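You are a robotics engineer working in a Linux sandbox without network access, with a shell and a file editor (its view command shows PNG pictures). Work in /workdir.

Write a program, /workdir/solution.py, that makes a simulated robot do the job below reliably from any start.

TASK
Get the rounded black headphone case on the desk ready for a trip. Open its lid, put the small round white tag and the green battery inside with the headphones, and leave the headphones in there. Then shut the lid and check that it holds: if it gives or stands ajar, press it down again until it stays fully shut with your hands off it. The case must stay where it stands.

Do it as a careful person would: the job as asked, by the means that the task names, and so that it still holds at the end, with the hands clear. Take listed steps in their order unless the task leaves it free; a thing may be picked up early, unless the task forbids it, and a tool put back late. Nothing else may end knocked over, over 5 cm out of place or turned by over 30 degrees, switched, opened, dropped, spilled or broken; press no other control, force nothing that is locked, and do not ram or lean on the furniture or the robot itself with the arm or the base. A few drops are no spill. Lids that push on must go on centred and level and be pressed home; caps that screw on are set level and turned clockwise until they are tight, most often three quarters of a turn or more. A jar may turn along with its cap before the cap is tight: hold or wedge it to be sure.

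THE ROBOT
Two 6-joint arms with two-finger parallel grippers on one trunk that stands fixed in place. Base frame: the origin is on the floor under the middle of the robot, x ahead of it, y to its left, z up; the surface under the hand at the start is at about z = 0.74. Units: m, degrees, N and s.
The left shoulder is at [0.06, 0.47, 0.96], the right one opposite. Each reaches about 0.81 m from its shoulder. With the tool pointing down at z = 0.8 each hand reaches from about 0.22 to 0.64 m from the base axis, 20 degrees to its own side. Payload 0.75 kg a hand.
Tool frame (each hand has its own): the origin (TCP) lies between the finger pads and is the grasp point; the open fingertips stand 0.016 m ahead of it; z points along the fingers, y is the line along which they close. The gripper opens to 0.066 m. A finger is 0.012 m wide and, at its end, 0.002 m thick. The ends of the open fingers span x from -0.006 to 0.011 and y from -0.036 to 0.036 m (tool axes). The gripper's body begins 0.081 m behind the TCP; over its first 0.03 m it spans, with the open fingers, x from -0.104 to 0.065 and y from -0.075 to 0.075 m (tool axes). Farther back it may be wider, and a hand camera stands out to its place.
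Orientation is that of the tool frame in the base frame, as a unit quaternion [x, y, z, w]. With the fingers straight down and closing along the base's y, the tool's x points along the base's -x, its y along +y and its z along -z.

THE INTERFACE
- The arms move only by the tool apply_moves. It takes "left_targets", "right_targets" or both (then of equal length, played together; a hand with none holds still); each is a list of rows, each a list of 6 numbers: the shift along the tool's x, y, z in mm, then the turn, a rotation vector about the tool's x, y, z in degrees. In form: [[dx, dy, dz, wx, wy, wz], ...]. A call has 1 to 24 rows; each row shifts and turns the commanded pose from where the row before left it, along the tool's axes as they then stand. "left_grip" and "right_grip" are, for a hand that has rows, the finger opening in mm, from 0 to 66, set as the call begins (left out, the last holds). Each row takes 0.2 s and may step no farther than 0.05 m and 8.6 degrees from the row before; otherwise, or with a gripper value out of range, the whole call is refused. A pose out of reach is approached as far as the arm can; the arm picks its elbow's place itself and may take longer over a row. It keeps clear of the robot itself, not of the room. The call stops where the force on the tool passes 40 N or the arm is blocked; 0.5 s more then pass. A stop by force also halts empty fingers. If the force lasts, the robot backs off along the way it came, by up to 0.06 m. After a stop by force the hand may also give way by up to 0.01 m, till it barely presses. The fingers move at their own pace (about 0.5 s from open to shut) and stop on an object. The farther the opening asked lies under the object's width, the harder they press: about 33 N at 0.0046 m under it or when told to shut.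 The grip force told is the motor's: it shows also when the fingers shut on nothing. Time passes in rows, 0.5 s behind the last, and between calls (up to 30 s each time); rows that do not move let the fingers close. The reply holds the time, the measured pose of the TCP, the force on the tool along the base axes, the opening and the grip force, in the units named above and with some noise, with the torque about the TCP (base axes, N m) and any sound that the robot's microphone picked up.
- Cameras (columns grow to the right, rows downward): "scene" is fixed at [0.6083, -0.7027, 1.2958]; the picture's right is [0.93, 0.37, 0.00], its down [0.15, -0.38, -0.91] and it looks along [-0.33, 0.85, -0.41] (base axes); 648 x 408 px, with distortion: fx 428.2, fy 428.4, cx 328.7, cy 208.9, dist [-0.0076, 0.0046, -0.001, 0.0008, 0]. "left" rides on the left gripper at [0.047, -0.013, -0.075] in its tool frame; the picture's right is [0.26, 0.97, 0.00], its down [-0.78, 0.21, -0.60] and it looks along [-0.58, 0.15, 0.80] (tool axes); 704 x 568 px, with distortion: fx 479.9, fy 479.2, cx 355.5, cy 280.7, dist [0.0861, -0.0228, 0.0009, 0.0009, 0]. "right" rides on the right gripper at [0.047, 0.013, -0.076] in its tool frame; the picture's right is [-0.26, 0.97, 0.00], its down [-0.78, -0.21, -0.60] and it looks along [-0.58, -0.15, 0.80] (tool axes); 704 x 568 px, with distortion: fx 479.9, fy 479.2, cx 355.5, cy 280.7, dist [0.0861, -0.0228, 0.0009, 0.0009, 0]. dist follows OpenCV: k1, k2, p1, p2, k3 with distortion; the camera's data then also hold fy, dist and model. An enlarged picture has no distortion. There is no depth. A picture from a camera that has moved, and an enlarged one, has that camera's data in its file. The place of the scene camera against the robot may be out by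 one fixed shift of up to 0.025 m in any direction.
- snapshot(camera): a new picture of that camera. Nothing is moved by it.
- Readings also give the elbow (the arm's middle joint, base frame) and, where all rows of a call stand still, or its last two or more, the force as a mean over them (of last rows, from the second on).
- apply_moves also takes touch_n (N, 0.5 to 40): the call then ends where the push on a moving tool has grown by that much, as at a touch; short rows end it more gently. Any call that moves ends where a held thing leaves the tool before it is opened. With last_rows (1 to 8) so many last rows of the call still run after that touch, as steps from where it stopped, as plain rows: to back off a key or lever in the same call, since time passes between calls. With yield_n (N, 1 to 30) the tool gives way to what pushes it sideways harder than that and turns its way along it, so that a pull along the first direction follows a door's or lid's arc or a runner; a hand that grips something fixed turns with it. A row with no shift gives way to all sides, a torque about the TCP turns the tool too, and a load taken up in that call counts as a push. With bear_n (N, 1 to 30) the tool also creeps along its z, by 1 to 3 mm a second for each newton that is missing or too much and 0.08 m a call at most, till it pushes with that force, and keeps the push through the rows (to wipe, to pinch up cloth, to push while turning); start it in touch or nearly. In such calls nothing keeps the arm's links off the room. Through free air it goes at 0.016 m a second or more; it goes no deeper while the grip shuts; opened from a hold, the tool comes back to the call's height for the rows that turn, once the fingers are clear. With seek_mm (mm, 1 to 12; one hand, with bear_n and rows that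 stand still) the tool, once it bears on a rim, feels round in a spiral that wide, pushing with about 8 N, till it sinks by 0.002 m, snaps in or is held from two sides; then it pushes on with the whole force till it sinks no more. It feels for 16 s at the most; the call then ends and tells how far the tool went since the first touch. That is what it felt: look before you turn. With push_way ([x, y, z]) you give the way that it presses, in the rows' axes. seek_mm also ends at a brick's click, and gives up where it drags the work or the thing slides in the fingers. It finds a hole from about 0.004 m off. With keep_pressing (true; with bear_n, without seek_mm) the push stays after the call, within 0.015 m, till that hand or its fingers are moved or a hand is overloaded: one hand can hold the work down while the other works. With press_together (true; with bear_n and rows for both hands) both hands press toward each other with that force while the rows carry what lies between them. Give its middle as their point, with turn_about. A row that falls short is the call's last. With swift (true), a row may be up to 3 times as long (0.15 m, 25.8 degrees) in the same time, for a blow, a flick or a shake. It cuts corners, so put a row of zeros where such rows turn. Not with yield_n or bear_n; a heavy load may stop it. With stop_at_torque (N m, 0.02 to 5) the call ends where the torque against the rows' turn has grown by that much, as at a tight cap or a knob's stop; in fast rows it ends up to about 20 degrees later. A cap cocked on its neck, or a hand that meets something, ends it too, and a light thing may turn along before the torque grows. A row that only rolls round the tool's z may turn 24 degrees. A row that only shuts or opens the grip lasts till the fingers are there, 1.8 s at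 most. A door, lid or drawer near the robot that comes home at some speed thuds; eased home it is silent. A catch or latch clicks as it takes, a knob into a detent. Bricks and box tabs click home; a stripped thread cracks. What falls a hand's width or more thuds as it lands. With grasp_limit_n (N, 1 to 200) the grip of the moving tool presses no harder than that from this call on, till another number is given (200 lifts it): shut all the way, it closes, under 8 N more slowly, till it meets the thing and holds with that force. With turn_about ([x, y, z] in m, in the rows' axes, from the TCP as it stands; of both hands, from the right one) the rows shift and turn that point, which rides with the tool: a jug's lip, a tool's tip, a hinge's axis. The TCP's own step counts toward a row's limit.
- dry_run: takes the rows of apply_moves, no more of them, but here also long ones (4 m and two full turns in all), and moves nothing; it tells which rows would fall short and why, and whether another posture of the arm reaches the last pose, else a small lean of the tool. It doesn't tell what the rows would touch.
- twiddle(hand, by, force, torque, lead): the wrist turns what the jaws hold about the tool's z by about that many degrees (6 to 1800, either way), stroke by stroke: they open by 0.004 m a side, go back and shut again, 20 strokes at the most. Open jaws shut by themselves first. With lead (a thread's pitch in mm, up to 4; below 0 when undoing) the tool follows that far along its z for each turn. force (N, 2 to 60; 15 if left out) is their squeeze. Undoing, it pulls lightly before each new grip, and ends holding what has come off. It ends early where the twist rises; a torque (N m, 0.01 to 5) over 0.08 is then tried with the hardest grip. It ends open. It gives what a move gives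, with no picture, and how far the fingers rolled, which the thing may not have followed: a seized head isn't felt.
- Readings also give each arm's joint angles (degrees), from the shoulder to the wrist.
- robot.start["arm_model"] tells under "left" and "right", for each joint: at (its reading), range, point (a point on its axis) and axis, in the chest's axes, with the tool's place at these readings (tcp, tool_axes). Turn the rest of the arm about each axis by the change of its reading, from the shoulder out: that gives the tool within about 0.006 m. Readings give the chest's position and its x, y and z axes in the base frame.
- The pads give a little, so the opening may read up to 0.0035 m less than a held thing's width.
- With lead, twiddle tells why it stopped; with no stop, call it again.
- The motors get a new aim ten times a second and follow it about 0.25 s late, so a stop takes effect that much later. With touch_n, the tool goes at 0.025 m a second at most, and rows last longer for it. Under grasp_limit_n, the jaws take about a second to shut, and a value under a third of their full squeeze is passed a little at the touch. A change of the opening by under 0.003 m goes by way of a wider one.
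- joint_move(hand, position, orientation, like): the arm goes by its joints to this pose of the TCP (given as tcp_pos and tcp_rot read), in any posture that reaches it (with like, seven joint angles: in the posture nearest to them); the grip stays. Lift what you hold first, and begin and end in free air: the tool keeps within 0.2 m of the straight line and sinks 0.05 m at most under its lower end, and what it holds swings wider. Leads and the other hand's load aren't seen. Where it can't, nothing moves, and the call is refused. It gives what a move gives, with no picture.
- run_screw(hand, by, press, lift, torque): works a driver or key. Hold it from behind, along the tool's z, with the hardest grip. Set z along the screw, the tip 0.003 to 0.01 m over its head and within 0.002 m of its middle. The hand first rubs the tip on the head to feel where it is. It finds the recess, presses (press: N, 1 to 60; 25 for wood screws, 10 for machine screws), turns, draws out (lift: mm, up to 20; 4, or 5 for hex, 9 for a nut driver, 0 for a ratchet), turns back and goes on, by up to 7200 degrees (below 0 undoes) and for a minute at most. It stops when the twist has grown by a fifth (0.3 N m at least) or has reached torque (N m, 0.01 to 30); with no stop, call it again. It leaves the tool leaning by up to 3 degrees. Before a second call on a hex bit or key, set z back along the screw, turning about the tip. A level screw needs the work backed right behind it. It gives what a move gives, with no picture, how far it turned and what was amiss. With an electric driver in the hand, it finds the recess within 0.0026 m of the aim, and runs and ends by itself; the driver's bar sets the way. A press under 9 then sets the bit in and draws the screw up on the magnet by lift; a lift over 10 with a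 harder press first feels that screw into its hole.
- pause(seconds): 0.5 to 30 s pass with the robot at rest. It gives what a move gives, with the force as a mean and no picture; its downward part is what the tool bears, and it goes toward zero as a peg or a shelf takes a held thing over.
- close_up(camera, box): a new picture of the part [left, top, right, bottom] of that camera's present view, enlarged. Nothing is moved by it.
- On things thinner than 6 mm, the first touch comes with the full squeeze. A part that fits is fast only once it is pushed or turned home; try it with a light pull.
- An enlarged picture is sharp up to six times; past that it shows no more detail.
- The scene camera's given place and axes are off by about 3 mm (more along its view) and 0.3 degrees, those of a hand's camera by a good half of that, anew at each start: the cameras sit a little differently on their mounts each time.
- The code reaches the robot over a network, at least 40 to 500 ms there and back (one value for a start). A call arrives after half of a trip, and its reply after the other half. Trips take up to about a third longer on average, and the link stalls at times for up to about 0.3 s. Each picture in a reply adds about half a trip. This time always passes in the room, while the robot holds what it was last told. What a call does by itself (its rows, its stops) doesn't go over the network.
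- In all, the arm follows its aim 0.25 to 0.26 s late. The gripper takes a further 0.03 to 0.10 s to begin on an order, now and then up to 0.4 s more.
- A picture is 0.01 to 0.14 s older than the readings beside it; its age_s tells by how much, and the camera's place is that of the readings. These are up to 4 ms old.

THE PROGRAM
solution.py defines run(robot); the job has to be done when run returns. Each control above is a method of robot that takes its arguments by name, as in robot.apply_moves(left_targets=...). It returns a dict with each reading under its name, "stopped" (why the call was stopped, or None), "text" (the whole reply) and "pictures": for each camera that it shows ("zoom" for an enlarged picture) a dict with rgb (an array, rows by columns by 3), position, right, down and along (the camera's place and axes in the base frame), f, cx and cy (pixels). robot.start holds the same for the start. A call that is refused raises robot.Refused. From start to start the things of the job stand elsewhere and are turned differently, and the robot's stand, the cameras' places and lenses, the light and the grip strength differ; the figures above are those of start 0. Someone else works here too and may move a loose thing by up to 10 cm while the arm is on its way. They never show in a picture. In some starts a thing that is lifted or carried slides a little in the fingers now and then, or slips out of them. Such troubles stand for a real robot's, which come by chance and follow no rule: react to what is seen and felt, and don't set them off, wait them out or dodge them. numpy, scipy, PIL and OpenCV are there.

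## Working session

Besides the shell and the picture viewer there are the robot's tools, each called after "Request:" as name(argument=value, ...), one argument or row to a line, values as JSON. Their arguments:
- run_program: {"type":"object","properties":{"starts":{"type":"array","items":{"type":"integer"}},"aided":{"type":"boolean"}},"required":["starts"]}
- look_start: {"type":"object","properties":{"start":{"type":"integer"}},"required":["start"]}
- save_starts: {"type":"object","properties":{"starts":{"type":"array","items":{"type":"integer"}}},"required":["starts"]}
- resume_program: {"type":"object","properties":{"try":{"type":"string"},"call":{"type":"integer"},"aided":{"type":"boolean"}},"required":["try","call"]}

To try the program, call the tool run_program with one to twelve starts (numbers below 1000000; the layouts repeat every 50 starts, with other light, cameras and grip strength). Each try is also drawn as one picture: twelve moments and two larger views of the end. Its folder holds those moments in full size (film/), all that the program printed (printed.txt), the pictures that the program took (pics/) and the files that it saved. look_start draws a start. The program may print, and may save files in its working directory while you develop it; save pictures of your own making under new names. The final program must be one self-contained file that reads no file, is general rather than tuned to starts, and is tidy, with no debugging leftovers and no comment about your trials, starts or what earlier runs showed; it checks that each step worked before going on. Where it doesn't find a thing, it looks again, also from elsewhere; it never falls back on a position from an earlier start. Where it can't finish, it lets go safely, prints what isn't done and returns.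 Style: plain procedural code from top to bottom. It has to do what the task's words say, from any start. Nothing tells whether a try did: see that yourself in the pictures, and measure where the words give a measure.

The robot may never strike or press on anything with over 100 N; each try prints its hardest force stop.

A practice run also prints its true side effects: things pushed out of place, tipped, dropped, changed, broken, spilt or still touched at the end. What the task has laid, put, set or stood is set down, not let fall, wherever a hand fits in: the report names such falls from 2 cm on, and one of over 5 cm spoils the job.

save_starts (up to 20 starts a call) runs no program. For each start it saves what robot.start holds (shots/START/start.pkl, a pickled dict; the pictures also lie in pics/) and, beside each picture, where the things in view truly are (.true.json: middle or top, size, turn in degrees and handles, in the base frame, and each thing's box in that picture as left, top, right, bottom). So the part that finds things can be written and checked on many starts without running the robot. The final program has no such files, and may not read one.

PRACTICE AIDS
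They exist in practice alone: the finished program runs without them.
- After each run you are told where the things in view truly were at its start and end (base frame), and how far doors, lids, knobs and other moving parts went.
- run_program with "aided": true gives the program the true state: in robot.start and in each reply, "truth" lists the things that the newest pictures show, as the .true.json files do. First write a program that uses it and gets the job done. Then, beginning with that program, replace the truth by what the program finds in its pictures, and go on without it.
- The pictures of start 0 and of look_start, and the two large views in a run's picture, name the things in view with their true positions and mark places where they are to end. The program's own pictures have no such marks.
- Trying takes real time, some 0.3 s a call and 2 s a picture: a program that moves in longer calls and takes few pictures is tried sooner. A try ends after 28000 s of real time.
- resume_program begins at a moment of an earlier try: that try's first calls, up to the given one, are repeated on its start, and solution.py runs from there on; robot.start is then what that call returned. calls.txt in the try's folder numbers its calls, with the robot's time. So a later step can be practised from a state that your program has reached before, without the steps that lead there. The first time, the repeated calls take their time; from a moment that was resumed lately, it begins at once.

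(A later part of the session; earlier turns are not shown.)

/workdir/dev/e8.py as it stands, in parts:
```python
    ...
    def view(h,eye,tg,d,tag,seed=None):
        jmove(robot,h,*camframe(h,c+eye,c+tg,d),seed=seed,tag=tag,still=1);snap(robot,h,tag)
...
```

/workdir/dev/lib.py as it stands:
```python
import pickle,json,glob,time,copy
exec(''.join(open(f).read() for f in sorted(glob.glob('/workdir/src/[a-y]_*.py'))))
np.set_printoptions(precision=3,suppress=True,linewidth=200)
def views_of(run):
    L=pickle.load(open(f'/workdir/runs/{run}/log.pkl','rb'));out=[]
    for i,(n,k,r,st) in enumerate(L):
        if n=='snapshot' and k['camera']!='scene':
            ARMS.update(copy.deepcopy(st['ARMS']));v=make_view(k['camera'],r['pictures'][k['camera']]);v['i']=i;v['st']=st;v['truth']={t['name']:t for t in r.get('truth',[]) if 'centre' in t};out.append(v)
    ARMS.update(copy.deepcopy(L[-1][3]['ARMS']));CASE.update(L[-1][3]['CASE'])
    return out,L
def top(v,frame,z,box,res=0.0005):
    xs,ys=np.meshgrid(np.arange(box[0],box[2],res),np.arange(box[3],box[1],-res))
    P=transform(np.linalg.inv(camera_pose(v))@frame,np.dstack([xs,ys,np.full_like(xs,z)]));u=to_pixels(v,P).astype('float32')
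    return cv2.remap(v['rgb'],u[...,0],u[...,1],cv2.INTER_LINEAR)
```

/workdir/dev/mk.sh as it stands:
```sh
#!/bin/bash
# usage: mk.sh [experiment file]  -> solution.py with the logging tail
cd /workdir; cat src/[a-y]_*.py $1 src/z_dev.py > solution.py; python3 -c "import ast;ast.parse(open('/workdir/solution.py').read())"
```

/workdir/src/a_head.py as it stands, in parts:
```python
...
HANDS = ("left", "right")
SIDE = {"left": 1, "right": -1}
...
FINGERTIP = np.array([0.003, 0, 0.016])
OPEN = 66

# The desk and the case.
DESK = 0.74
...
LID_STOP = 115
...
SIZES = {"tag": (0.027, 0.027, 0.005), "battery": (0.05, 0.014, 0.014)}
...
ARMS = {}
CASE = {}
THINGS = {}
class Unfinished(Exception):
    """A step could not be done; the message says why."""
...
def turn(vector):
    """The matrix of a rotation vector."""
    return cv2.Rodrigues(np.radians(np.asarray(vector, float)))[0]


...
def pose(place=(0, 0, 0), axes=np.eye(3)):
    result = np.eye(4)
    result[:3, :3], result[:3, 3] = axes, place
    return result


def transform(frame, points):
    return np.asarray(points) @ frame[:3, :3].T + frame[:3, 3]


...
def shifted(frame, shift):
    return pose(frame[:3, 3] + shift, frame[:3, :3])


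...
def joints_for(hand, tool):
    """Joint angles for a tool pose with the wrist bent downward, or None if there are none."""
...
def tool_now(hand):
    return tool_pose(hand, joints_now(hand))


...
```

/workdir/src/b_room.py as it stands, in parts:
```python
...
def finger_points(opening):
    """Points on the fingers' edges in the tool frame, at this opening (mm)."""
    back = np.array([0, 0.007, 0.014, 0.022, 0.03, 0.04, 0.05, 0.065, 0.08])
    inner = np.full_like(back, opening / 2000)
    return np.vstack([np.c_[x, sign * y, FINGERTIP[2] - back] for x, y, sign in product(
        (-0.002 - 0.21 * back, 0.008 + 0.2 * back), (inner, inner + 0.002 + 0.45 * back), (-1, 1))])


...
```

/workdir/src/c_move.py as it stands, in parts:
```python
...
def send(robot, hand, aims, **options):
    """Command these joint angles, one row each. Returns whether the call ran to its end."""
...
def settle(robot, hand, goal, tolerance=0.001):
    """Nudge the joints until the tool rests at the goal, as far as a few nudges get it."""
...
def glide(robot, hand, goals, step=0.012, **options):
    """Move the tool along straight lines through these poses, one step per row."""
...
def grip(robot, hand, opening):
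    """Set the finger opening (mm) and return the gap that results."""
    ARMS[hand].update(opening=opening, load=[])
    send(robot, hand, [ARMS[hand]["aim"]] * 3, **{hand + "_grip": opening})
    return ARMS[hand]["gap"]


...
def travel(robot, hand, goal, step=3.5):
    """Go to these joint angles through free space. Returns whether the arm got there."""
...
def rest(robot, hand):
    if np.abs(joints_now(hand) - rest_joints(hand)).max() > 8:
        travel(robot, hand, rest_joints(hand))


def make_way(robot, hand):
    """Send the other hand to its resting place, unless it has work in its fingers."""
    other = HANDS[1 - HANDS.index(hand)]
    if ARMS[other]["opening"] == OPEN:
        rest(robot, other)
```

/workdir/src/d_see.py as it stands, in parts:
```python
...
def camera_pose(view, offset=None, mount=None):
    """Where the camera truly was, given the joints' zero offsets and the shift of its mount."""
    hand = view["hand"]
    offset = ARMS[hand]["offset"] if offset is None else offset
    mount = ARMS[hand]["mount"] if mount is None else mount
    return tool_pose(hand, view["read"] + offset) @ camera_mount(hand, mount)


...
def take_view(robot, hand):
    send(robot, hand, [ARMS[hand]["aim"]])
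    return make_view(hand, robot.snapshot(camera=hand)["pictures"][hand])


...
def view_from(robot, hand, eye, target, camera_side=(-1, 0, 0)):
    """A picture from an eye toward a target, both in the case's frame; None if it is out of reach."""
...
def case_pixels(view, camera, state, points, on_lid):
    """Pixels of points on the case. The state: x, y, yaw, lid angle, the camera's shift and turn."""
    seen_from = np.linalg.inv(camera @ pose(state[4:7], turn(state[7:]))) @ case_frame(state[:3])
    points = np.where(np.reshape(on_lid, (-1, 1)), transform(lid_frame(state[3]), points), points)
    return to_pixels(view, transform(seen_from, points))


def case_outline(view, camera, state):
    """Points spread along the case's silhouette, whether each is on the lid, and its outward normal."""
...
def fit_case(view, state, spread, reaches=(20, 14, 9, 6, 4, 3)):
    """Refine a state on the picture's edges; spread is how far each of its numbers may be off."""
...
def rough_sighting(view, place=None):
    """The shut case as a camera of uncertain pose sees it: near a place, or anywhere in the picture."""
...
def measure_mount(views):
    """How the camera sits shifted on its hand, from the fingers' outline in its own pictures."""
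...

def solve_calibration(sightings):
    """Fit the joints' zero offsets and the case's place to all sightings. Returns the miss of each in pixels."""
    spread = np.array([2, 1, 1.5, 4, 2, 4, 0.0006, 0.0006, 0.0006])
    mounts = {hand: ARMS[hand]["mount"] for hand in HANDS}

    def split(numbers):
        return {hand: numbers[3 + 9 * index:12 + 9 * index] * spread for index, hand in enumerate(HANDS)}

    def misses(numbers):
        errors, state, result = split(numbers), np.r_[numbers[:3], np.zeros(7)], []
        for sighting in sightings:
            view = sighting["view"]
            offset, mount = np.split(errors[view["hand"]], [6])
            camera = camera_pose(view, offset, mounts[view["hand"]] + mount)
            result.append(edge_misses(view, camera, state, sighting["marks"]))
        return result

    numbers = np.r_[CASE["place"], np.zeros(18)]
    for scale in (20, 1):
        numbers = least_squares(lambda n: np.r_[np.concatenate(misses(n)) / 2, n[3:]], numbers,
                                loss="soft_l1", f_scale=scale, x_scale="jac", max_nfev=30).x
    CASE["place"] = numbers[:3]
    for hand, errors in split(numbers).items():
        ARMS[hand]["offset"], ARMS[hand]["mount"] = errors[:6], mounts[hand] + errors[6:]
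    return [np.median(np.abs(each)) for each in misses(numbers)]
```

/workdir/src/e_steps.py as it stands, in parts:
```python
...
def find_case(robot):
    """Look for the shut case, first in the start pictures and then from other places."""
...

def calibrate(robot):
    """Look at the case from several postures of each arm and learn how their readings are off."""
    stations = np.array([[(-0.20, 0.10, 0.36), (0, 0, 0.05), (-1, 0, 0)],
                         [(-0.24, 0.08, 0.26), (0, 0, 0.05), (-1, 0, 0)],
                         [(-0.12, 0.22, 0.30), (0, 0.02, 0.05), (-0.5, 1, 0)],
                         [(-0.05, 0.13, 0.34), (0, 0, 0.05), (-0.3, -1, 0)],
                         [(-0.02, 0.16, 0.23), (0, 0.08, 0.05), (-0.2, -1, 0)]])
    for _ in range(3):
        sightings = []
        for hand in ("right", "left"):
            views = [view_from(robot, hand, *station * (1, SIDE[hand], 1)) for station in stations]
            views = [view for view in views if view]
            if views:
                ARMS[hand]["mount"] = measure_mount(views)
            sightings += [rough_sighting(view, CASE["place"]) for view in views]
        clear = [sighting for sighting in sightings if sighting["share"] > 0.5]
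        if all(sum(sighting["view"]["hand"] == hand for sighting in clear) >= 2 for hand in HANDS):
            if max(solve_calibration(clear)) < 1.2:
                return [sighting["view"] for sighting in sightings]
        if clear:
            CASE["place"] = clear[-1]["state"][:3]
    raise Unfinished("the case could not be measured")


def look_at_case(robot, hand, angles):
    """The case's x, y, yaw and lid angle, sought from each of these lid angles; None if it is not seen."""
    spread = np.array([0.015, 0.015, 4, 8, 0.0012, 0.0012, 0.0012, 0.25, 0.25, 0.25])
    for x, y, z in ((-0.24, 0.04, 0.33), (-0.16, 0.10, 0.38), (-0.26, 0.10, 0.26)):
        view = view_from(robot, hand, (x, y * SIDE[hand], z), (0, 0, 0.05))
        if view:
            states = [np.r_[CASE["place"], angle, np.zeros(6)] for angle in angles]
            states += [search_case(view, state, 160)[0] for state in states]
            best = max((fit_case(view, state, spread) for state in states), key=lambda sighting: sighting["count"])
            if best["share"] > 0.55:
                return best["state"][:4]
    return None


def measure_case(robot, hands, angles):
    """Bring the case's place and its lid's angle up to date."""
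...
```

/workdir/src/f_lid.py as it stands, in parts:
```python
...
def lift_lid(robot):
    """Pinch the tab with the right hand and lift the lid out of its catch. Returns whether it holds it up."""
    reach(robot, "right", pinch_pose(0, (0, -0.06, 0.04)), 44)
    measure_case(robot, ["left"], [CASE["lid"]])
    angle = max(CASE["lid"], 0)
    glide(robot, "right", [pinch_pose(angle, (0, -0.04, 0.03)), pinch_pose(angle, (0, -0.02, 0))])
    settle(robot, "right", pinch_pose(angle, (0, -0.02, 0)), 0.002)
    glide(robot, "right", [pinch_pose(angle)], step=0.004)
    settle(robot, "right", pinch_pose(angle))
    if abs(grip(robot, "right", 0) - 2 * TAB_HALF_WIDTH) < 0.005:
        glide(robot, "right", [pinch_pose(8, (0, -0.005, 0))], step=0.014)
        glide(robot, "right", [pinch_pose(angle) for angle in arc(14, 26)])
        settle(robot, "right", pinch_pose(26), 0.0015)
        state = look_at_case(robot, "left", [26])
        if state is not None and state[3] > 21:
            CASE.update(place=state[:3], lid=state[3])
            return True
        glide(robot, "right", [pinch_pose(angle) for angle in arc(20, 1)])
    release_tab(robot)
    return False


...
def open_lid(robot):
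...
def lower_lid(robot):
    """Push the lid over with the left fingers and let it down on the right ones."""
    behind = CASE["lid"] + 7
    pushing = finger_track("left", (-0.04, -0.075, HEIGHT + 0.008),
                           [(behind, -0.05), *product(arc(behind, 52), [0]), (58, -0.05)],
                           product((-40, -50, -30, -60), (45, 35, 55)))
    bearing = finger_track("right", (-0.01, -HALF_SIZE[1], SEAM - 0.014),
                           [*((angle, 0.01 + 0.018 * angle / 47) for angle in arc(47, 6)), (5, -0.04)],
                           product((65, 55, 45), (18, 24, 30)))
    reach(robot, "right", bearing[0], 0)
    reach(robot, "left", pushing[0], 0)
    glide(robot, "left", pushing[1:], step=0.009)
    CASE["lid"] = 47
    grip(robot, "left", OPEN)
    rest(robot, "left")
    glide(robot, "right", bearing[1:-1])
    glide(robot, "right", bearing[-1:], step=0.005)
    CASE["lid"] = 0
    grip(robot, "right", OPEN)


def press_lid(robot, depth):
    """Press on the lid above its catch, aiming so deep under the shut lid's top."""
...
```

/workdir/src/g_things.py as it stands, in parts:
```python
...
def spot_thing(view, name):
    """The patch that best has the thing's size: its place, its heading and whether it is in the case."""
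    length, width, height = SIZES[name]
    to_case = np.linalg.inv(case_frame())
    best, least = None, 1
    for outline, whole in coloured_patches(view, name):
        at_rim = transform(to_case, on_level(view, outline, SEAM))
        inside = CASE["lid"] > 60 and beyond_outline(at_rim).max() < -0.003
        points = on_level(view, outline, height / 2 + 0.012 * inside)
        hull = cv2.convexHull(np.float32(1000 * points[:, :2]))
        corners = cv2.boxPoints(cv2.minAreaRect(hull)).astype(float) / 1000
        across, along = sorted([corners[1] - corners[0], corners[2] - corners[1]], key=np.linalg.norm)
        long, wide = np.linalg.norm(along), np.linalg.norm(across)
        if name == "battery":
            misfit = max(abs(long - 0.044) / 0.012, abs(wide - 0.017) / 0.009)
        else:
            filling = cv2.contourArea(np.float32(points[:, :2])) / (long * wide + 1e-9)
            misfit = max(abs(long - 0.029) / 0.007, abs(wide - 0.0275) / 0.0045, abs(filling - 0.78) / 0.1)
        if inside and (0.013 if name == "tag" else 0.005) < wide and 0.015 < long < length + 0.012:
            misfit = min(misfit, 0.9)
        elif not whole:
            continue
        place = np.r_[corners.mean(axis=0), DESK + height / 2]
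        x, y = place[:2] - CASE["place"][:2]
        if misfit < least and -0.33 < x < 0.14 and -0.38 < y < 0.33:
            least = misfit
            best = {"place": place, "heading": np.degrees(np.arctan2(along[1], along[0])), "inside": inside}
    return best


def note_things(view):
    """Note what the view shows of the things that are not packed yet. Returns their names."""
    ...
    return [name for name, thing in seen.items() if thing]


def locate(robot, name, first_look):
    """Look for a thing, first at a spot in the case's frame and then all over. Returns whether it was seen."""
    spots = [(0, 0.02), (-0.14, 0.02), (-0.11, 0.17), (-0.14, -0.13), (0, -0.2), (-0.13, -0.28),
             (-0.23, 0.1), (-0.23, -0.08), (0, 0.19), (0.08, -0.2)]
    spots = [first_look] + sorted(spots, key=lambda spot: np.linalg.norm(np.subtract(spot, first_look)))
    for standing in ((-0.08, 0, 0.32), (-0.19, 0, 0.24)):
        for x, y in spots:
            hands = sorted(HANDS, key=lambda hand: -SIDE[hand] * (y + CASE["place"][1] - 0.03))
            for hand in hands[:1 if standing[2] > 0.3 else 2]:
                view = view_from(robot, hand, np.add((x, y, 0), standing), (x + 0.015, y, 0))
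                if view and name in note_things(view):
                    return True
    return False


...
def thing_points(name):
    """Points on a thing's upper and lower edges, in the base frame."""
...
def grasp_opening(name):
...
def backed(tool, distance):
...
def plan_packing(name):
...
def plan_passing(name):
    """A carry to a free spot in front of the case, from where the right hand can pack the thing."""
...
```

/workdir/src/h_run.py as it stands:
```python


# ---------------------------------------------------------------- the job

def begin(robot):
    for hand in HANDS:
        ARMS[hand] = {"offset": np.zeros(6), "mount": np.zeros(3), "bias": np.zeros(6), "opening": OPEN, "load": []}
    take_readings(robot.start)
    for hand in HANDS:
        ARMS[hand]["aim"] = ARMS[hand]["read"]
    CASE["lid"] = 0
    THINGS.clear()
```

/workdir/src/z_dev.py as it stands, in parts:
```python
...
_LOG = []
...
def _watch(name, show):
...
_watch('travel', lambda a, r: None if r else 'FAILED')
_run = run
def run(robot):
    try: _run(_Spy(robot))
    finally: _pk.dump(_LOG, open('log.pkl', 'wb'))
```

Request:
run_program(
  starts=[8,3],
  aided=true,
)

```text
start 8: the program ran to its end; ended at 233 s after 118 calls; force stops 0; side effects: none; picture: runs/016_start8/film.png
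truly, at the start (base frame, m): headphone case lid middle [0.561, -0.08, 0.816], turned to -0.0 degrees (shut 0.0, open 115.0); plastic token middle [0.331, 0.053, 0.742], turned 22.0 degrees; rechargeable battery middle [0.343, -0.148, 0.747], turned 89.0 degrees
truly, at the end (base frame, m): headphone case lid middle [0.566, -0.083, 0.816], turned to -0.0 degrees (shut 0.0, open 115.0); plastic token middle [0.331, 0.053, 0.742], turned 22.0 degrees; rechargeable battery middle [0.343, -0.148, 0.747], turned 89.0 degrees; headphone case middle [0.564, -0.082, 0.763], turned -2.0 degrees; laptop trackpad middle [0.412, 0.35, 0.751], slid to -0.0 (shut 0.0, open 0.001); laptop lid middle [0.49, 0.355, 0.805], turned to 24.4 degrees (shut 0.0, open 130.0); laptop middle [0.478, 0.354, 0.746], turned 8.0 degrees; curved monitor middle [0.765, -0.02, 1.043], turned to 0.0 degrees (shut -3.0, open 14.0); laptop enter key middle [0.525, 0.237, 0.751], slid to -0.0 (shut 0.0, open 0.001)
truly, parts that move: headphone case lid turns from 0 (shut) to 115 (open) degrees: -0 at the start, -0 to 115 on the way, -0 at the end; laptop trackpad slides from 0 (shut) to 1 (open) mm: -0 at the start, -0 to -0 on the way, -0 at the end; laptop lid turns from 0 (shut) to 130 (open) degrees: 24.4 at the start, 24.4 to 24.4 on the way, 24.4 at the end; laptop enter key slides from 0 (shut) to 1 (open) mm: -0 at the start, -0 to -0 on the way, -0 at the end; curved monitor turns from -3 (shut) to 14 (open) degrees: 0 at the start, 0 to 0 on the way, 0 at the end; monitor input button slides from 0 (shut) to 2 (open) mm: -0 at the start, -0 to -0 on the way, -0 at the end; laptop space bar slides from 0 (shut) to 1 (open) mm: -0 at the start, -0 to -0 on the way, -0 at the end; left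 mouse button slides from 0 (shut) to 1 (open) mm: -0 at the start, -0 to -0 on the way, -0 at the end
#33 solve_calibration [0.6 0.3 0.2 0.3 0.2 0.3 0.3 0.3] [564.7 -77.9  -0. ]
#38 look_at_case l [564.9 -76.6   0.3  -0.1]
#55 look_at_case l [565.3 -77.8   0.5  26.3]
#68 look_at_case l [567.1 -76.3  -0.5 114.9]
   open lid 115.0 case [0.562, -0.081, 0.763] -1.0 0
  [call 80 run lower_lid glide  heard: click ]
   lowered lid -0.0 case [0.561, -0.085, 0.763] -2.0 0
#86 look_at_case l [566.2 -81.3  -1.8  -0. ]
#90 look_at_case r [566.8 -81.8  -2.    0.2]
   pressed lid -0.0 case [0.562, -0.084, 0.763] -2.0 0
#100 look_at_case l [566.3 -81.6  -1.9  -0.1]
#104 look_at_case r [566.9 -80.8  -1.9   0.2]
   pressed lid -0.0 case [0.564, -0.082, 0.763] -2.0 0
#114 look_at_case l [569.3 -79.2  -1.7  -0.1]
#118 look_at_case r [569.6 -79.7  -1.7   0.2]

start 3: the program ran to its end; ended at 313 s after 180 calls; force stops 0; side effects: none; picture: runs/016_start3/film.png
truly, at the start (base frame, m): headphone case lid middle [0.511, 0.02, 0.816], turned to -0.0 degrees (shut 0.0, open 115.0); plastic token middle [0.447, 0.228, 0.742], turned -140.0 degrees; rechargeable battery middle [0.289, -0.082, 0.747], turned -47.0 degrees; curved monitor middle [0.715, 0.08, 1.043], turned to 0.0 degrees (shut -3.0, open 14.0); laptop enter key middle [0.475, 0.337, 0.751], slid to -0.0 (shut 0.0, open 0.001); laptop lid middle [0.44, 0.455, 0.805], turned to 24.4 degrees (shut 0.0, open 130.0); headphone case middle [0.51, 0.02, 0.763], turned 0.0 degrees
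truly, at the end (base frame, m): headphone case lid middle [0.515, 0.023, 0.816], turned to -0.0 degrees (shut 0.0, open 115.0); plastic token middle [0.447, 0.228, 0.742], turned -140.0 degrees; rechargeable battery middle [0.289, -0.082, 0.747], turned -47.0 degrees; headphone case middle [0.514, 0.023, 0.763], turned 1.0 degrees; laptop lid middle [0.44, 0.455, 0.805], turned to 24.4 degrees (shut 0.0, open 130.0); laptop trackpad middle [0.362, 0.45, 0.751], slid to -0.0 (shut 0.0, open 0.001); laptop enter key middle [0.475, 0.337, 0.751], slid to -0.0 (shut 0.0, open 0.001); laptop space bar middle [0.43, 0.454, 0.751], slid to -0.0 (shut 0.0, open 0.001); laptop middle [0.428, 0.454, 0.746], turned 8.0 degrees; curved monitor middle [0.715, 0.08, 1.043], turned to 0.0 degrees (shut -3.0, open 14.0)
truly, parts that move: headphone case lid turns from 0 (shut) to 115 (open) degrees: -0 at the start, -0 to 115 on the way, -0 at the end; curved monitor turns from -3 (shut) to 14 (open) degrees: 0 at the start, 0 to 0 on the way, 0 at the end; laptop enter key slides from 0 (shut) to 1 (open) mm: -0 at the start, -0 to -0 on the way, -0 at the end; laptop lid turns from 0 (shut) to 130 (open) degrees: 24.4 at the start, 24.4 to 24.4 on the way, 24.4 at the end; laptop trackpad slides from 0 (shut) to 1 (open) mm: -0 at the start, -0 to -0 on the way, -0 at the end; laptop space bar slides from 0 (shut) to 1 (open) mm: -0 at the start, -0 to -0 on the way, -0 at the end; laptop power key slides from 0 (shut) to 1 (open) mm: -0 at the start, -0 to -0 on the way, -0 at the end; interface line knob turns from 0 (shut) to 270 (open) degrees: 100 at the start, 100 to 100 on the way, 100 at the end
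#32 solve_calibration [0.3 0.3 0.3 0.3 0.5 1.  0.6 0.9 1.5] [522.6   4.4  -1.4]
#64 solve_calibration [0.5 0.4 0.3 0.3 0.5 0.4 1.2 0.6 0.9 1.1] [520.4   7.9  -1.4]
#96 solve_calibration [0.4 0.5 0.4 0.4 0.3 0.5 0.9 0.4 0.9 0.4] [514.8  13.4  -0.8]
#101 look_at_case l [513.2  13.6  -0.   -0.5]
#118 look_at_case l [511.6  14.8   0.9  25.3]
#130 look_at_case l [515.   14.3   0.8 115.3]
   open lid 115.0 case [0.511, 0.021, 0.763] 1.0 0
  [call 142 run lower_lid glide  heard: click ]
   lowered lid -0.0 case [0.511, 0.02, 0.763] 1.0 0
#148 look_at_case l [514.5  14.    0.4  -0.4]
#152 look_at_case r [515.8  14.2  -0.3   0.1]
   pressed lid -0.0 case [0.512, 0.021, 0.763] 1.0 0
#162 look_at_case l [514.7  14.6   0.6  -0.4]
#166 look_at_case r [516.5  15.6  -0.3   0.1]
   pressed lid -0.0 case [0.514, 0.023, 0.763] 1.0 0
#176 look_at_case l [518.   16.6   0.9  -0.3]
#180 look_at_case r [519.2  17.2   0.1   0. ]
```

```bash
cd /workdir/dev; cat > t10.py <<'E'
from lib import *
import sys
V,L=views_of(sys.argv[1]);n=int(sys.argv[2])
V=[v for v in V if v['i']<=n]
st=V[0]['st'];ARMS.update(copy.deepcopy(st['ARMS']));CASE.update(st['CASE'])
print(CASE)
for h in HANDS: ARMS[h]['mount']=measure_mount([v for v in V if v['hand']==h]);print(h,ARMS[h]['mount']*1e3)
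S=[rough_sighting(v,CASE['place']) for v in V]
print([(s['count'],round(s['share'],2)) for s in S])
m=solve_calibration([s for s in S if s['share']>.5]);print(np.round(m,2),CASE['place'])
for h in HANDS:print(ARMS[h]['offset'],ARMS[h]['mount']*1e3)
ims=[]
for s in S:
    v=s['view'];im=v['rgb'].copy();cam=camera_pose(v);state=np.r_[CASE['place'],np.zeros(7)]
    p,l,_=case_outline(v,cam,state)
    for u in case_pixels(v,cam,state,p,l):cv2.circle(im,tuple(np.int32(u.round())),1,(0,255,0),-1)
    for u in s['marks'][3]:cv2.circle(im,tuple(np.int32(u.round())),1,(255,0,255),-1)
    ims.append(im)
while len(ims)%3:ims.append(0*im)
M=np.vstack([np.hstack(ims[i:i+3]) for i in range(0,len(ims),3)])
cv2.imwrite('/tmp/m.png',cv2.resize(M,None,fx=.8,fy=.8,interpolation=cv2.INTER_AREA)[...,::-1])
E
python3 t10.py 016_start3 32
```

```text
{'lid': 0, 'place': array([0.505, 0.035, 4.564])}
left [-0.093  0.673  0.275]
right [-2.272 -0.087  3.996]
[(np.int64(158), np.float64(1.0)), (np.int64(168), np.float64(0.97)), (np.int64(146), np.float64(0.96)), (np.int64(220), np.float64(0.98)), (np.int64(75), np.float64(0.45)), (np.int64(147), np.float64(0.94)), (np.int64(140), np.float64(0.97)), (np.int64(148), np.float64(0.92)), (np.int64(197), np.float64(0.96)), (np.int64(94), np.float64(0.76))]
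[0.34 0.28 0.33 0.34 0.46 1.   0.59 0.91 1.51] [ 0.523  0.004 -1.377]
[ 0.106  3.085 -4.569  0.134  1.751  1.024] [-5.054  2.584  0.664]
[-2.87  -0.283  0.593  2.746  0.457  4.217] [-1.207 -1.527  2.061]
```

View /tmp/m.png

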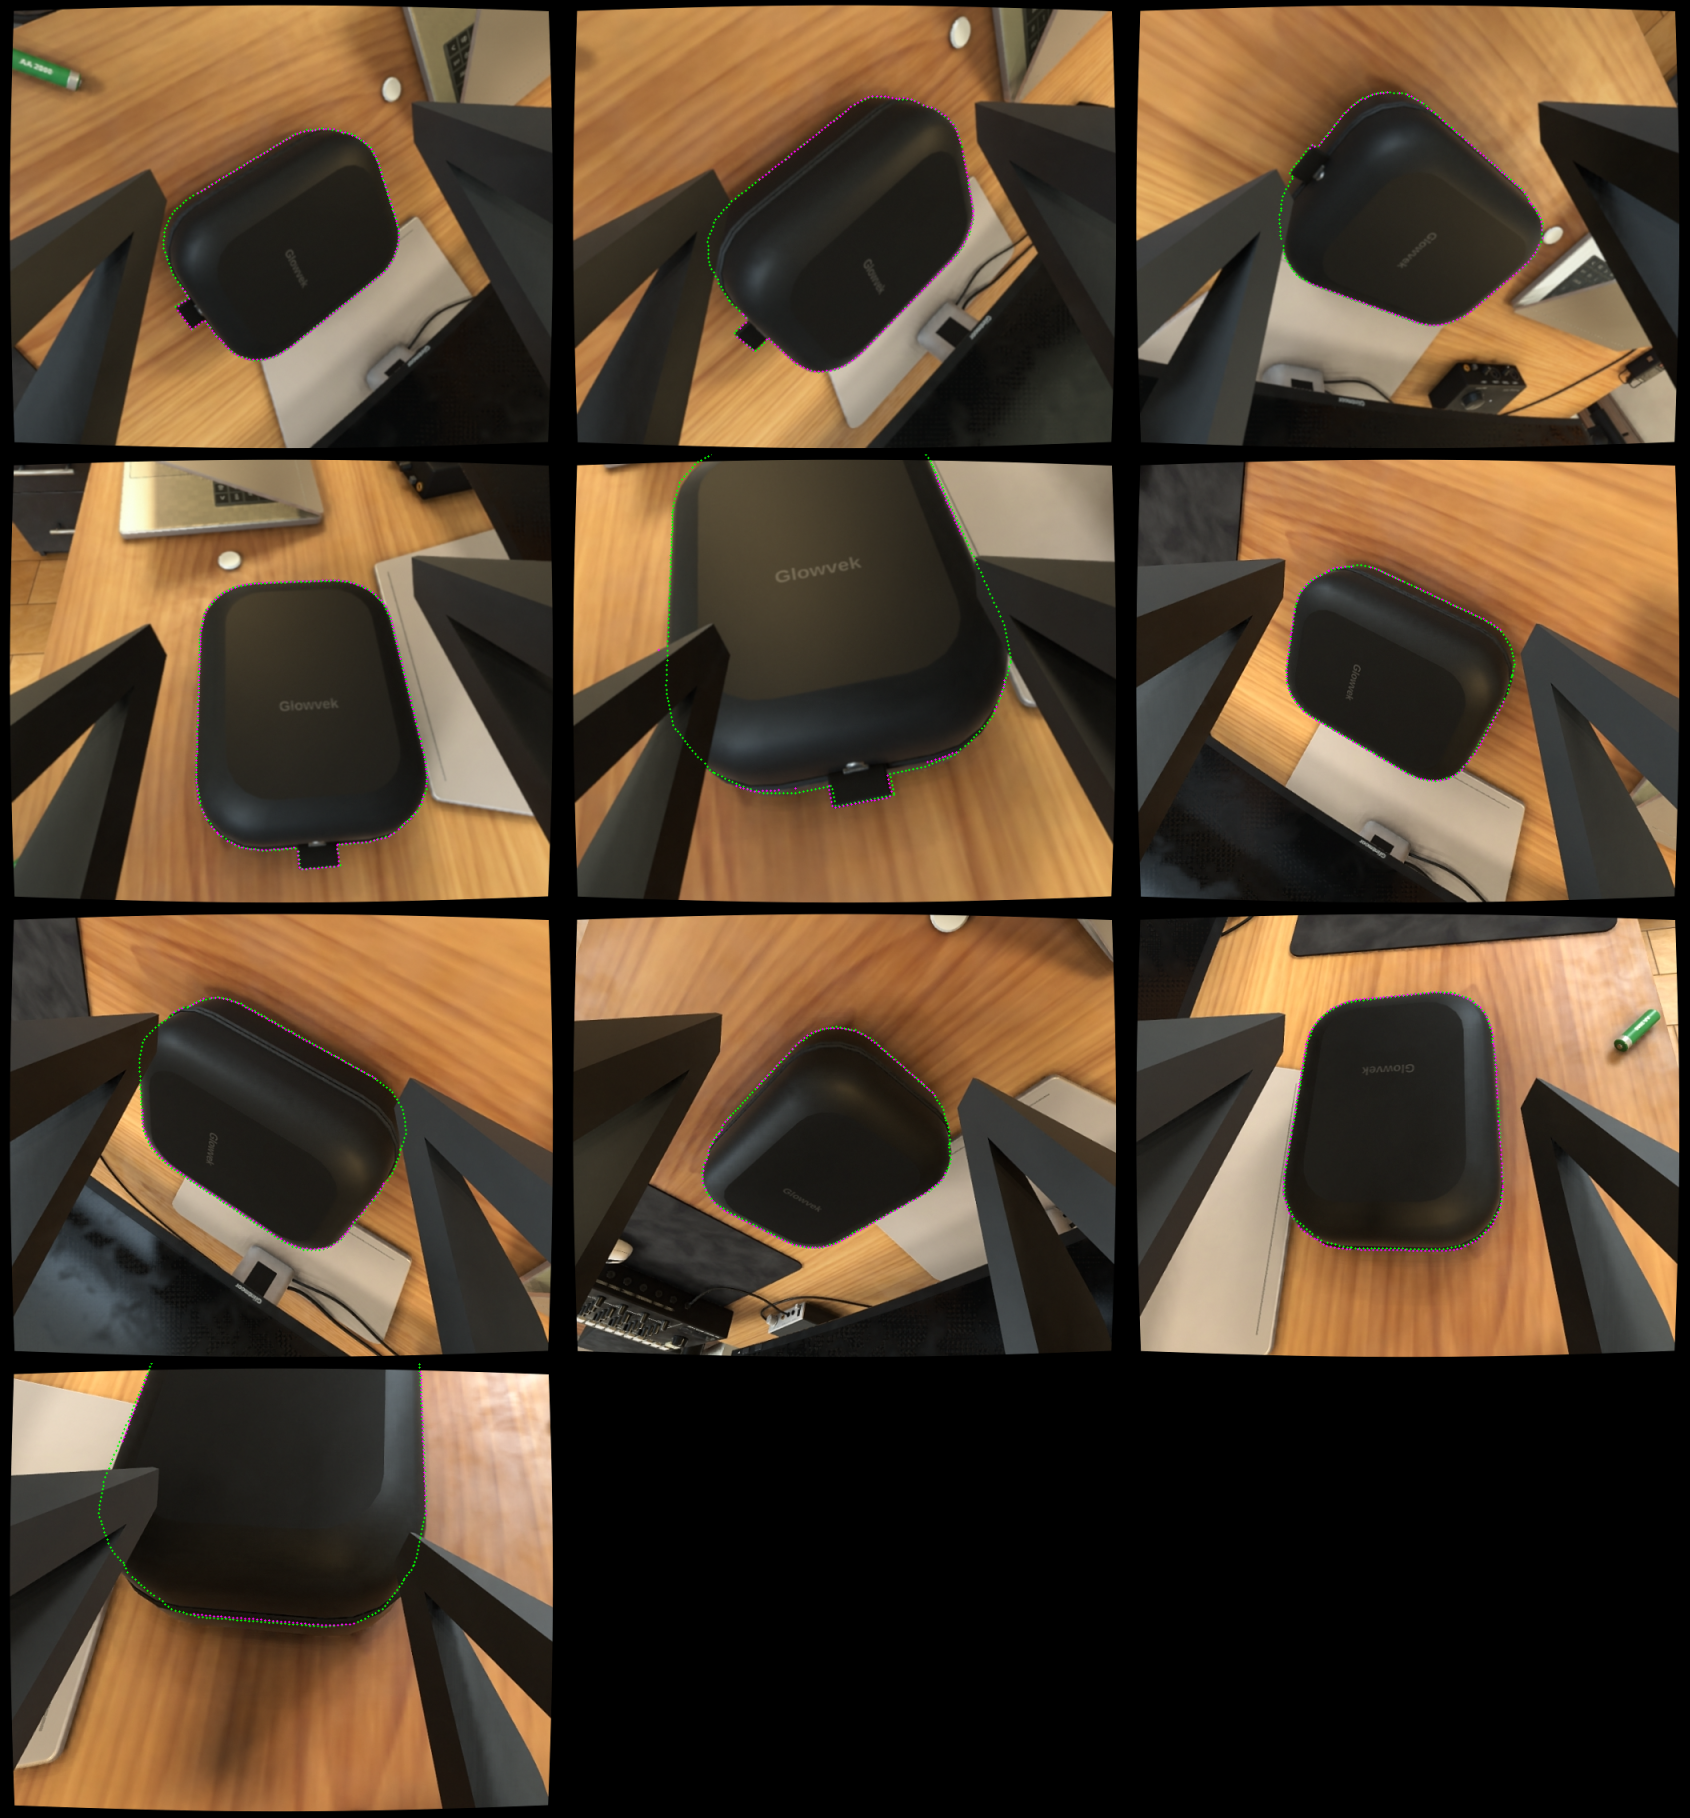

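```bash
cd /workdir; python3 - <<'E'
p='src/e_steps.py';s=open(p).read()
old=s[s.index('def calibrate'):s.index('def look_at_case')]
new='''def calibrate(robot):
    """Look at the case from several postures of each arm and learn how their readings are off. Returns the views."""
    stations = np.array([[(-0.20, 0.10, 0.36), (0, 0, 0.05), (-1, 0, 0)],
                         [(-0.24, 0.08, 0.26), (0, 0, 0.05), (-1, 0, 0)],
                         [(-0.12, 0.22, 0.30), (0, 0.02, 0.05), (-0.5, 1, 0)],
                         [(-0.05, 0.13, 0.34), (0, 0, 0.05), (-0.3, -1, 0)],
                         [(-0.04, 0.21, 0.27), (0, 0.04, 0.05), (-0.2, -1, 0)]])
    for _ in range(3):
        views = []
        for hand in ("right", "left"):
            own = [view_from(robot, hand, *station * (1, SIDE[hand], 1)) for station in stations]
            views += [view for view in own if view]
        if fit_views(views):
            return views
    raise Unfinished("the case could not be measured")


def fit_views(views):
    """Calibrate on the views that show the case clearly. Returns whether they agree."""
    mounts = {hand: measure_mount([view for view in views if view["hand"] == hand])
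              for hand in {view["hand"] for view in views}}
    sightings = [rough_sighting(view, CASE["place"]) for view in views]
    for least_share in (0.8, 0.7):
        clear = [sighting for sighting in sightings if sighting["share"] > least_share]
        if any(sum(sighting["view"]["hand"] == hand for sighting in clear) < 2 for hand in HANDS):
            CASE["place"] = clear[0]["state"][:3] if clear else CASE["place"]
            return False
        misses = solve_calibration(clear, mounts)
        sightings = [fit_case(view, np.r_[CASE["place"], np.zeros(7)], STEADY_SPREAD, (6, 4, 3)) for view in views]
    return np.median(misses) < 0.8


'''
s=s.replace(old,new)
s=s.replace('''    spread = np.array([0.015, 0.015, 4, 8, 0.0012, 0.0012, 0.0012, 0.25, 0.25, 0.25])
''','''    spread = np.r_[0.015, 0.015, 4, 8, CAMERA_SPREAD]
''').replace("STEADY_SPREAD","np.r_[[1e-4] * 4, CAMERA_SPREAD]")
s=s.replace('''        sightings = [fit_case(view, np.r_[CASE["place"], np.zeros(7)], np.r_[[1e-4] * 4, CAMERA_SPREAD], (6, 4, 3)) for view in views]
''','''        state, spread = np.r_[CASE["place"], np.zeros(7)], np.r_[np.full(4, 1e-4), CAMERA_SPREAD]
        sightings = [fit_case(view, state, spread, (6, 4, 3)) for view in views]
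''')
open(p,'w').write(s)
p='src/d_see.py';s=open(p).read()
s=s.replace('def solve_calibration(sightings):','def solve_calibration(sightings, mounts):').replace('''    mounts = {hand: ARMS[hand]["mount"] for hand in HANDS}
''','')
open(p,'w').write(s)
p='src/a_head.py';s=open(p).read()
s=s.replace('OPEN = 66\n','OPEN = 66\nCAMERA_SPREAD = np.array([0.0012, 0.0012, 0.0012, 0.25, 0.25, 0.25])  # of a calibrated camera\'s pose\n')
open(p,'w').write(s)
E
cd dev; cat > t10.py <<'E'
from lib import *
import sys
_s=solve_calibration
def solve_calibration(S,m):
    r=_s(S,m);print('  ',np.round(r,1),np.round([s['share'] for s in S],2),(CASE['place']*[1e3,1e3,1]).round(1));globals()['M']=m;return r
for run in sys.argv[1:]:
    V,L=views_of(run)
    V=[v for v in V if 'calibrate' in v['st']['stack']][:10]
    st=V[0]['st'];ARMS.update(copy.deepcopy(st['ARMS']));CASE.update(st['CASE'])
    for h in HANDS:ARMS[h]['mount']=np.zeros(3)
    print(run,len(V),fit_views(V))
    for h in HANDS:print('   ',ARMS[h]['offset'].round(1),(ARMS[h]['mount']*1e3).round(1),(M[h]*1e3).round(1))
    T={}
    for v in V:T.update(v['truth'])
    d=CASE['place'][:2]-np.array(T['headphone case']['centre'][:2]) if 'headphone case' in T else 0
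    for n,t in (('tag','plastic token'),('battery','rechargeable battery')):
        o=[]
        for v in V:
            s=spot_thing(v,n)
            if s and t in T:o.append(v['hand'][0]+str(((s['place'][:2]-T[t]['centre'][:2]-d)*1e3).round().astype(int)))
            elif t in v['truth']:o.append('miss')
        print('   ',n,*o)
E
python3 t10.py 016_start3 016_start8 012_start1 012_start2 012_start3 012_start4 012_start7 013_start4
```

```text
016_start3 10 TrueTraceback (most recent call last):
  File "/workdir/dev/t10.py", line 12, in <module>
    for h in HANDS:print('   ',ARMS[h]['offset'].round(1),(ARMS[h]['mount']*1e3).round(1),(M[h]*1e3).round(1))
                                                                                           ^
NameError: name 'M' is not defined
```

```bash
cd /workdir/dev; sed -i "1s/.*/exec(open('lib.py').read())/" t10.py; python3 t10.py 016_start3 016_start8 012_start1 012_start2 012_start3 012_start4 012_start7 013_start4
```

```text
   [0.1 0.4 0.3 0.3 0.4 0.6 0.3 0.3] [1.   0.97 0.96 0.97 0.94 0.97 0.92 0.96] [508.6  20.8  -0. ]
   [0.2 0.4 0.3 0.3 0.4 0.4 0.6 0.4 0.3] [0.99 0.97 0.96 0.98 0.73 0.94 0.97 0.92 0.97] [506.9  17.8  -0.1]
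016_start3 10 True
    [ 0.4 -0.3  0.3 -0.1 -0.   1.7] [-0.2  0.3  0.9] [-0.1  0.7  0.3]
    [-1.1 -0.5  0.9  2.7  0.4  4.6] [-1.1 -0.5  2.1] [-2.3 -0.1  4. ]
    tag miss r[ 0 -1] r[0 0] r[-1  0] miss miss miss miss miss miss
    battery miss miss miss miss miss miss miss miss l[-6 -5] miss
   [0.6 0.4 0.2 0.3 0.2 0.3 0.2] [0.99 0.97 0.99 0.97 0.94 0.99 0.99] [562.2 -74.8   0.3]
   [0.5 0.3 0.2 0.3 0.2 0.6 0.3 0.4 0.4] [0.99 0.96 0.98 0.97 0.91 0.98 0.99 0.78 0.89] [563.3 -76.6   0.3]
016_start8 10 True
    [-0.8 -0.7  1.   1.4 -1.3  3.6] [-0.6 -0.7 -1.1] [-1.   1.2 -1.1]
    [-1.4 -0.4  0.3  5.  -1.2 -3.3] [ 2.3  0.  -2.2] [ 2.   0.2 -1.6]
    tag miss miss miss miss miss miss miss miss miss miss
    battery miss miss miss miss miss miss miss l[ 4 -2] miss missTraceback (most recent call last):
  File "/workdir/dev/t10.py", line 7, in <module>
    V,L=views_of(run)
        ~~~~~~~~^^^^^
  File "<string>", line 6, in views_of
ValueError: not enough values to unpack (expected 4, got 2)
```

```bash
cd /workdir; python3 - <<'E'
p='src/g_things.py';s=open(p).read()
s=s.replace('''        if inside and (0.013 if name == "tag" else 0.005) < wide and 0.015 < long < length + 0.012:
            misfit = min(misfit, 0.9)
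        elif not whole:
            continue
        place = np.r_[corners.mean(axis=0), DESK + height / 2]
''','''        place = np.r_[corners.mean(axis=0), DESK + height / 2]
        expected = name in THINGS and np.linalg.norm((place - THINGS[name]["place"])[:2]) < 0.03
        if inside and expected and width / 2 < wide and 0.015 < long < length + 0.012:
            misfit = min(misfit, 0.9)
        elif not whole:
            continue
''')
s=s.replace('''def locate(robot, name, first_look):
    """Look for a thing, first at a spot in the case's frame and then all over. Returns whether it was seen."""
''','''def locate(robot, name):
    """Look for a thing, first where it was last known to be and then all over. Returns whether it was seen."""
    first_look = THINGS[name]["place"][:2] - CASE["place"][:2] if name in THINGS else (-0.16, 0.02)
''')
s=s.replace('''                    return True
    return False
''','''                    return True
    THINGS.pop(name, None)
    return False
''')
s+='''

def packable(name):
    """Whether a hand could take the thing straight into the case once the lid is open."""
    lid, CASE["lid"] = CASE["lid"], LID_STOP
    plan = plan_packing(name)
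    CASE["lid"] = lid
    return plan is not None


# ---------------------------------------------------------------- picking and placing

def follow_thing(robot, name, hand, grasp):
    """The grasp corrected by a new look at the thing; None if the thing is gone or lies too differently."""
    before = THINGS[name]
    if name not in note_things(take_view(robot, hand)):
        return None
    after = THINGS[name]
    swing = 0 if name == "tag" else (after["heading"] - before["heading"] + 90) % 180 - 90
    if np.linalg.norm(after["place"] - before["place"]) > 0.008 or abs(swing) > 10:
        return None
    return pose(after["place"], turn((0, 0, swing))) @ pose(-before["place"]) @ grasp


def pick(robot, name, hand, grasp):
    """Take a thing from the desk, looking at it again on the way down. Returns whether the hand holds it."""
    hover = backed(grasp, 0.065)
    make_way(robot, hand)
    if not travel(robot, hand, joints_for(hand, hover)):
        return False
    grip(robot, hand, grasp_opening(name))
    for distance in (0.065, 0.015):
        glide(robot, hand, [backed(grasp, distance)])
        settle(robot, hand, backed(grasp, distance), 0.0015)
        grasp = follow_thing(robot, name, hand, grasp)
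        if grasp is None:
            break
    else:
        glide(robot, hand, [shifted(grasp, (0, 0, -0.003))], step=0.005)
        if abs(grip(robot, hand, 0) - SIZES[name][1]) < 0.005:
            ARMS[hand].update(load=[transform(np.linalg.inv(grasp), thing_points(name))], taken_at=grasp)
        else:
            grip(robot, hand, grasp_opening(name))
    glide(robot, hand, [hover])
    return holds(robot, hand)


def holds(robot, hand):
    """Whether the fingers still have their load between them."""
    send(robot, hand, [ARMS[hand]["aim"]] * 2)
    return len(ARMS[hand]["load"]) > 0 and ARMS[hand]["gap"] > 0.0015


def set_down(robot, hand, tool):
    """Bring the load to this pose of the tool and let go of it there, unless the way is barred or it is lost."""
    above, near = shifted(tool, (0, 0, 0.075)), shifted(tool, (0, 0, 0.02))
    if not any(holds(robot, hand) and travel(robot, hand, joints_for(hand, above)) for _ in range(3)):
        return
    glide(robot, hand, [near])
    settle(robot, hand, near, 0.002)
    glide(robot, hand, [shifted(tool, (0, 0, -0.002))], step=0.005)
    grip(robot, hand, round(1000 * ARMS[hand]["gap"]) + 9)
    glide(robot, hand, [near, above])


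def let_go(robot, hand):
    """Open the fingers, after putting back what they may still hold."""
    if holds(robot, hand):
        set_down(robot, hand, ARMS[hand]["taken_at"])
    grip(robot, hand, OPEN)


def carry(robot, name, plan):
    """Move a thing as planned and look where it is then. Returns whether it was seen again."""
    hand, grasp, setting = plan
    if pick(robot, name, hand, grasp):
        set_down(robot, hand, setting)
        THINGS[name]["place"] = np.r_[transform(tool_now(hand), FINGERTIP)[:2], DESK + SIZES[name][2] / 2]
    let_go(robot, hand)
    return name in note_things(take_view(robot, hand)) or locate(robot, name)


def bring_near(robot, name):
    """While the lid is shut, move a thing away from where the open lid would bar the way to it."""
    for _ in range(5):
        if not (name in THINGS or locate(robot, name)) or packable(name):
            return
        plan = plan_passing(name)
        if not (carry(robot, name, plan) if plan else locate(robot, name)):
            return


def pack(robot, name):
    """Put a thing into the open case. Returns whether it is seen to lie in there."""
    for _ in range(12):
        if not (name in THINGS or locate(robot, name)):
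            return False
        if THINGS[name]["inside"]:
            return True
        plan = plan_packing(name) or plan_passing(name)
        if plan:
            carry(robot, name, plan)
        elif locate(robot, name) and not (THINGS[name]["inside"] or plan_packing(name) or plan_passing(name)):
            lower_lid(robot)
            measure_case(robot, HANDS, [0])
            bring_near(robot, name)
            open_lid(robot)
    return False
'''
open(p,'w').write(s)
p='src/f_lid.py';s=open(p).read()
s+='''

def shut_lid(robot):
    """Shut the lid, press it home and see that it stays so with the hands off it."""
    measure_case(robot, HANDS, [CASE["lid"]])
    for attempt in range(6):
        if CASE["lid"] > 45:
            lower_lid(robot)
            measure_case(robot, HANDS, [0])
        if CASE["lid"] <= 45:
            press_lid(robot, 0.006 + 0.004 * attempt)
            robot.pause(seconds=3)
            measure_case(robot, HANDS[::-1], [0])
            if CASE["lid"] < 0.8:
                return
    raise Unfinished("the lid does not stay shut")
'''
open(p,'w').write(s)
p='src/h_run.py';s=open(p).read()
s+='''

def run(robot):
    undone = ["open the lid", "pack the tag", "pack the battery", "shut the lid"]
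    begin(robot)
    try:
        find_case(robot)
        for view in calibrate(robot):
            note_things(view)
        for name in SIZES:
            bring_near(robot, name)
        open_lid(robot)
        undone.remove("open the lid")
        for name in SIZES:
            if pack(robot, name):
                undone.remove("pack the " + name)
        shut_lid(robot)
        undone.remove("shut the lid")
    except (Unfinished, robot.Refused) as reason:
        print("Stopped:", reason)
    if "place" in CASE:
        for hand in HANDS:
            let_go(robot, hand)
            rest(robot, hand)
    print("Not done: " + ", ".join(undone) if undone else "The tag and the battery are packed and the lid is shut.")
'''
s=s.replace('''    CASE["lid"] = 0
    THINGS.clear()''','''    CASE["lid"] = 0''')
open(p,'w').write(s)
p='src/z_dev.py';s=open(p).read()
s=s.replace("_run = run","""def _rel(p): return ((p[:2] - CASE['place'][:2]) * 1e3).round().astype(int)
def _plan(a, p):
    if p is None: return a[0] + ' None'
    t = lambda T: round(np.degrees(np.arccos(-T[2, 2])))
    return f'{a[0]} {_rel(THINGS[a[0]]["place"])} {p[0]} tilt {t(p[1])}>{t(p[2])} to {_rel(transform(p[2], FINGERTIP))}'
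_watch('plan_carry', _plan)
_watch('locate', lambda a, r: f'{a[1]} {r and (_rel(THINGS[a[1]]["place"]), THINGS[a[1]]["inside"])}')
_watch('follow_thing', lambda a, r: 'None' if r is None else f'{((r - a[3])[:2, 3] * 1e3).round(1)}')
_watch('pick', lambda a, r: f'{r} {ARMS[a[2]]["gap"]}')
_watch('carry', lambda a, r: f'{r and (_rel(THINGS[a[1]]["place"]), THINGS[a[1]]["inside"])}')
_watch('grip', lambda a, r: f'{r} tip z {(transform(tool_now(a[1]), finger_points(a[2] or 20))[:, 2].min() - DESK) * 1e3:.1f}' if _LOG[-1][3]['stack'][-4] in ('pick', 'set_down') and tool_now(a[1])[2, 3] < 0.785 else None)
_run = run""")
open(p,'w').write(s)
E
dev/mk.sh
```

```text
(no output)
```

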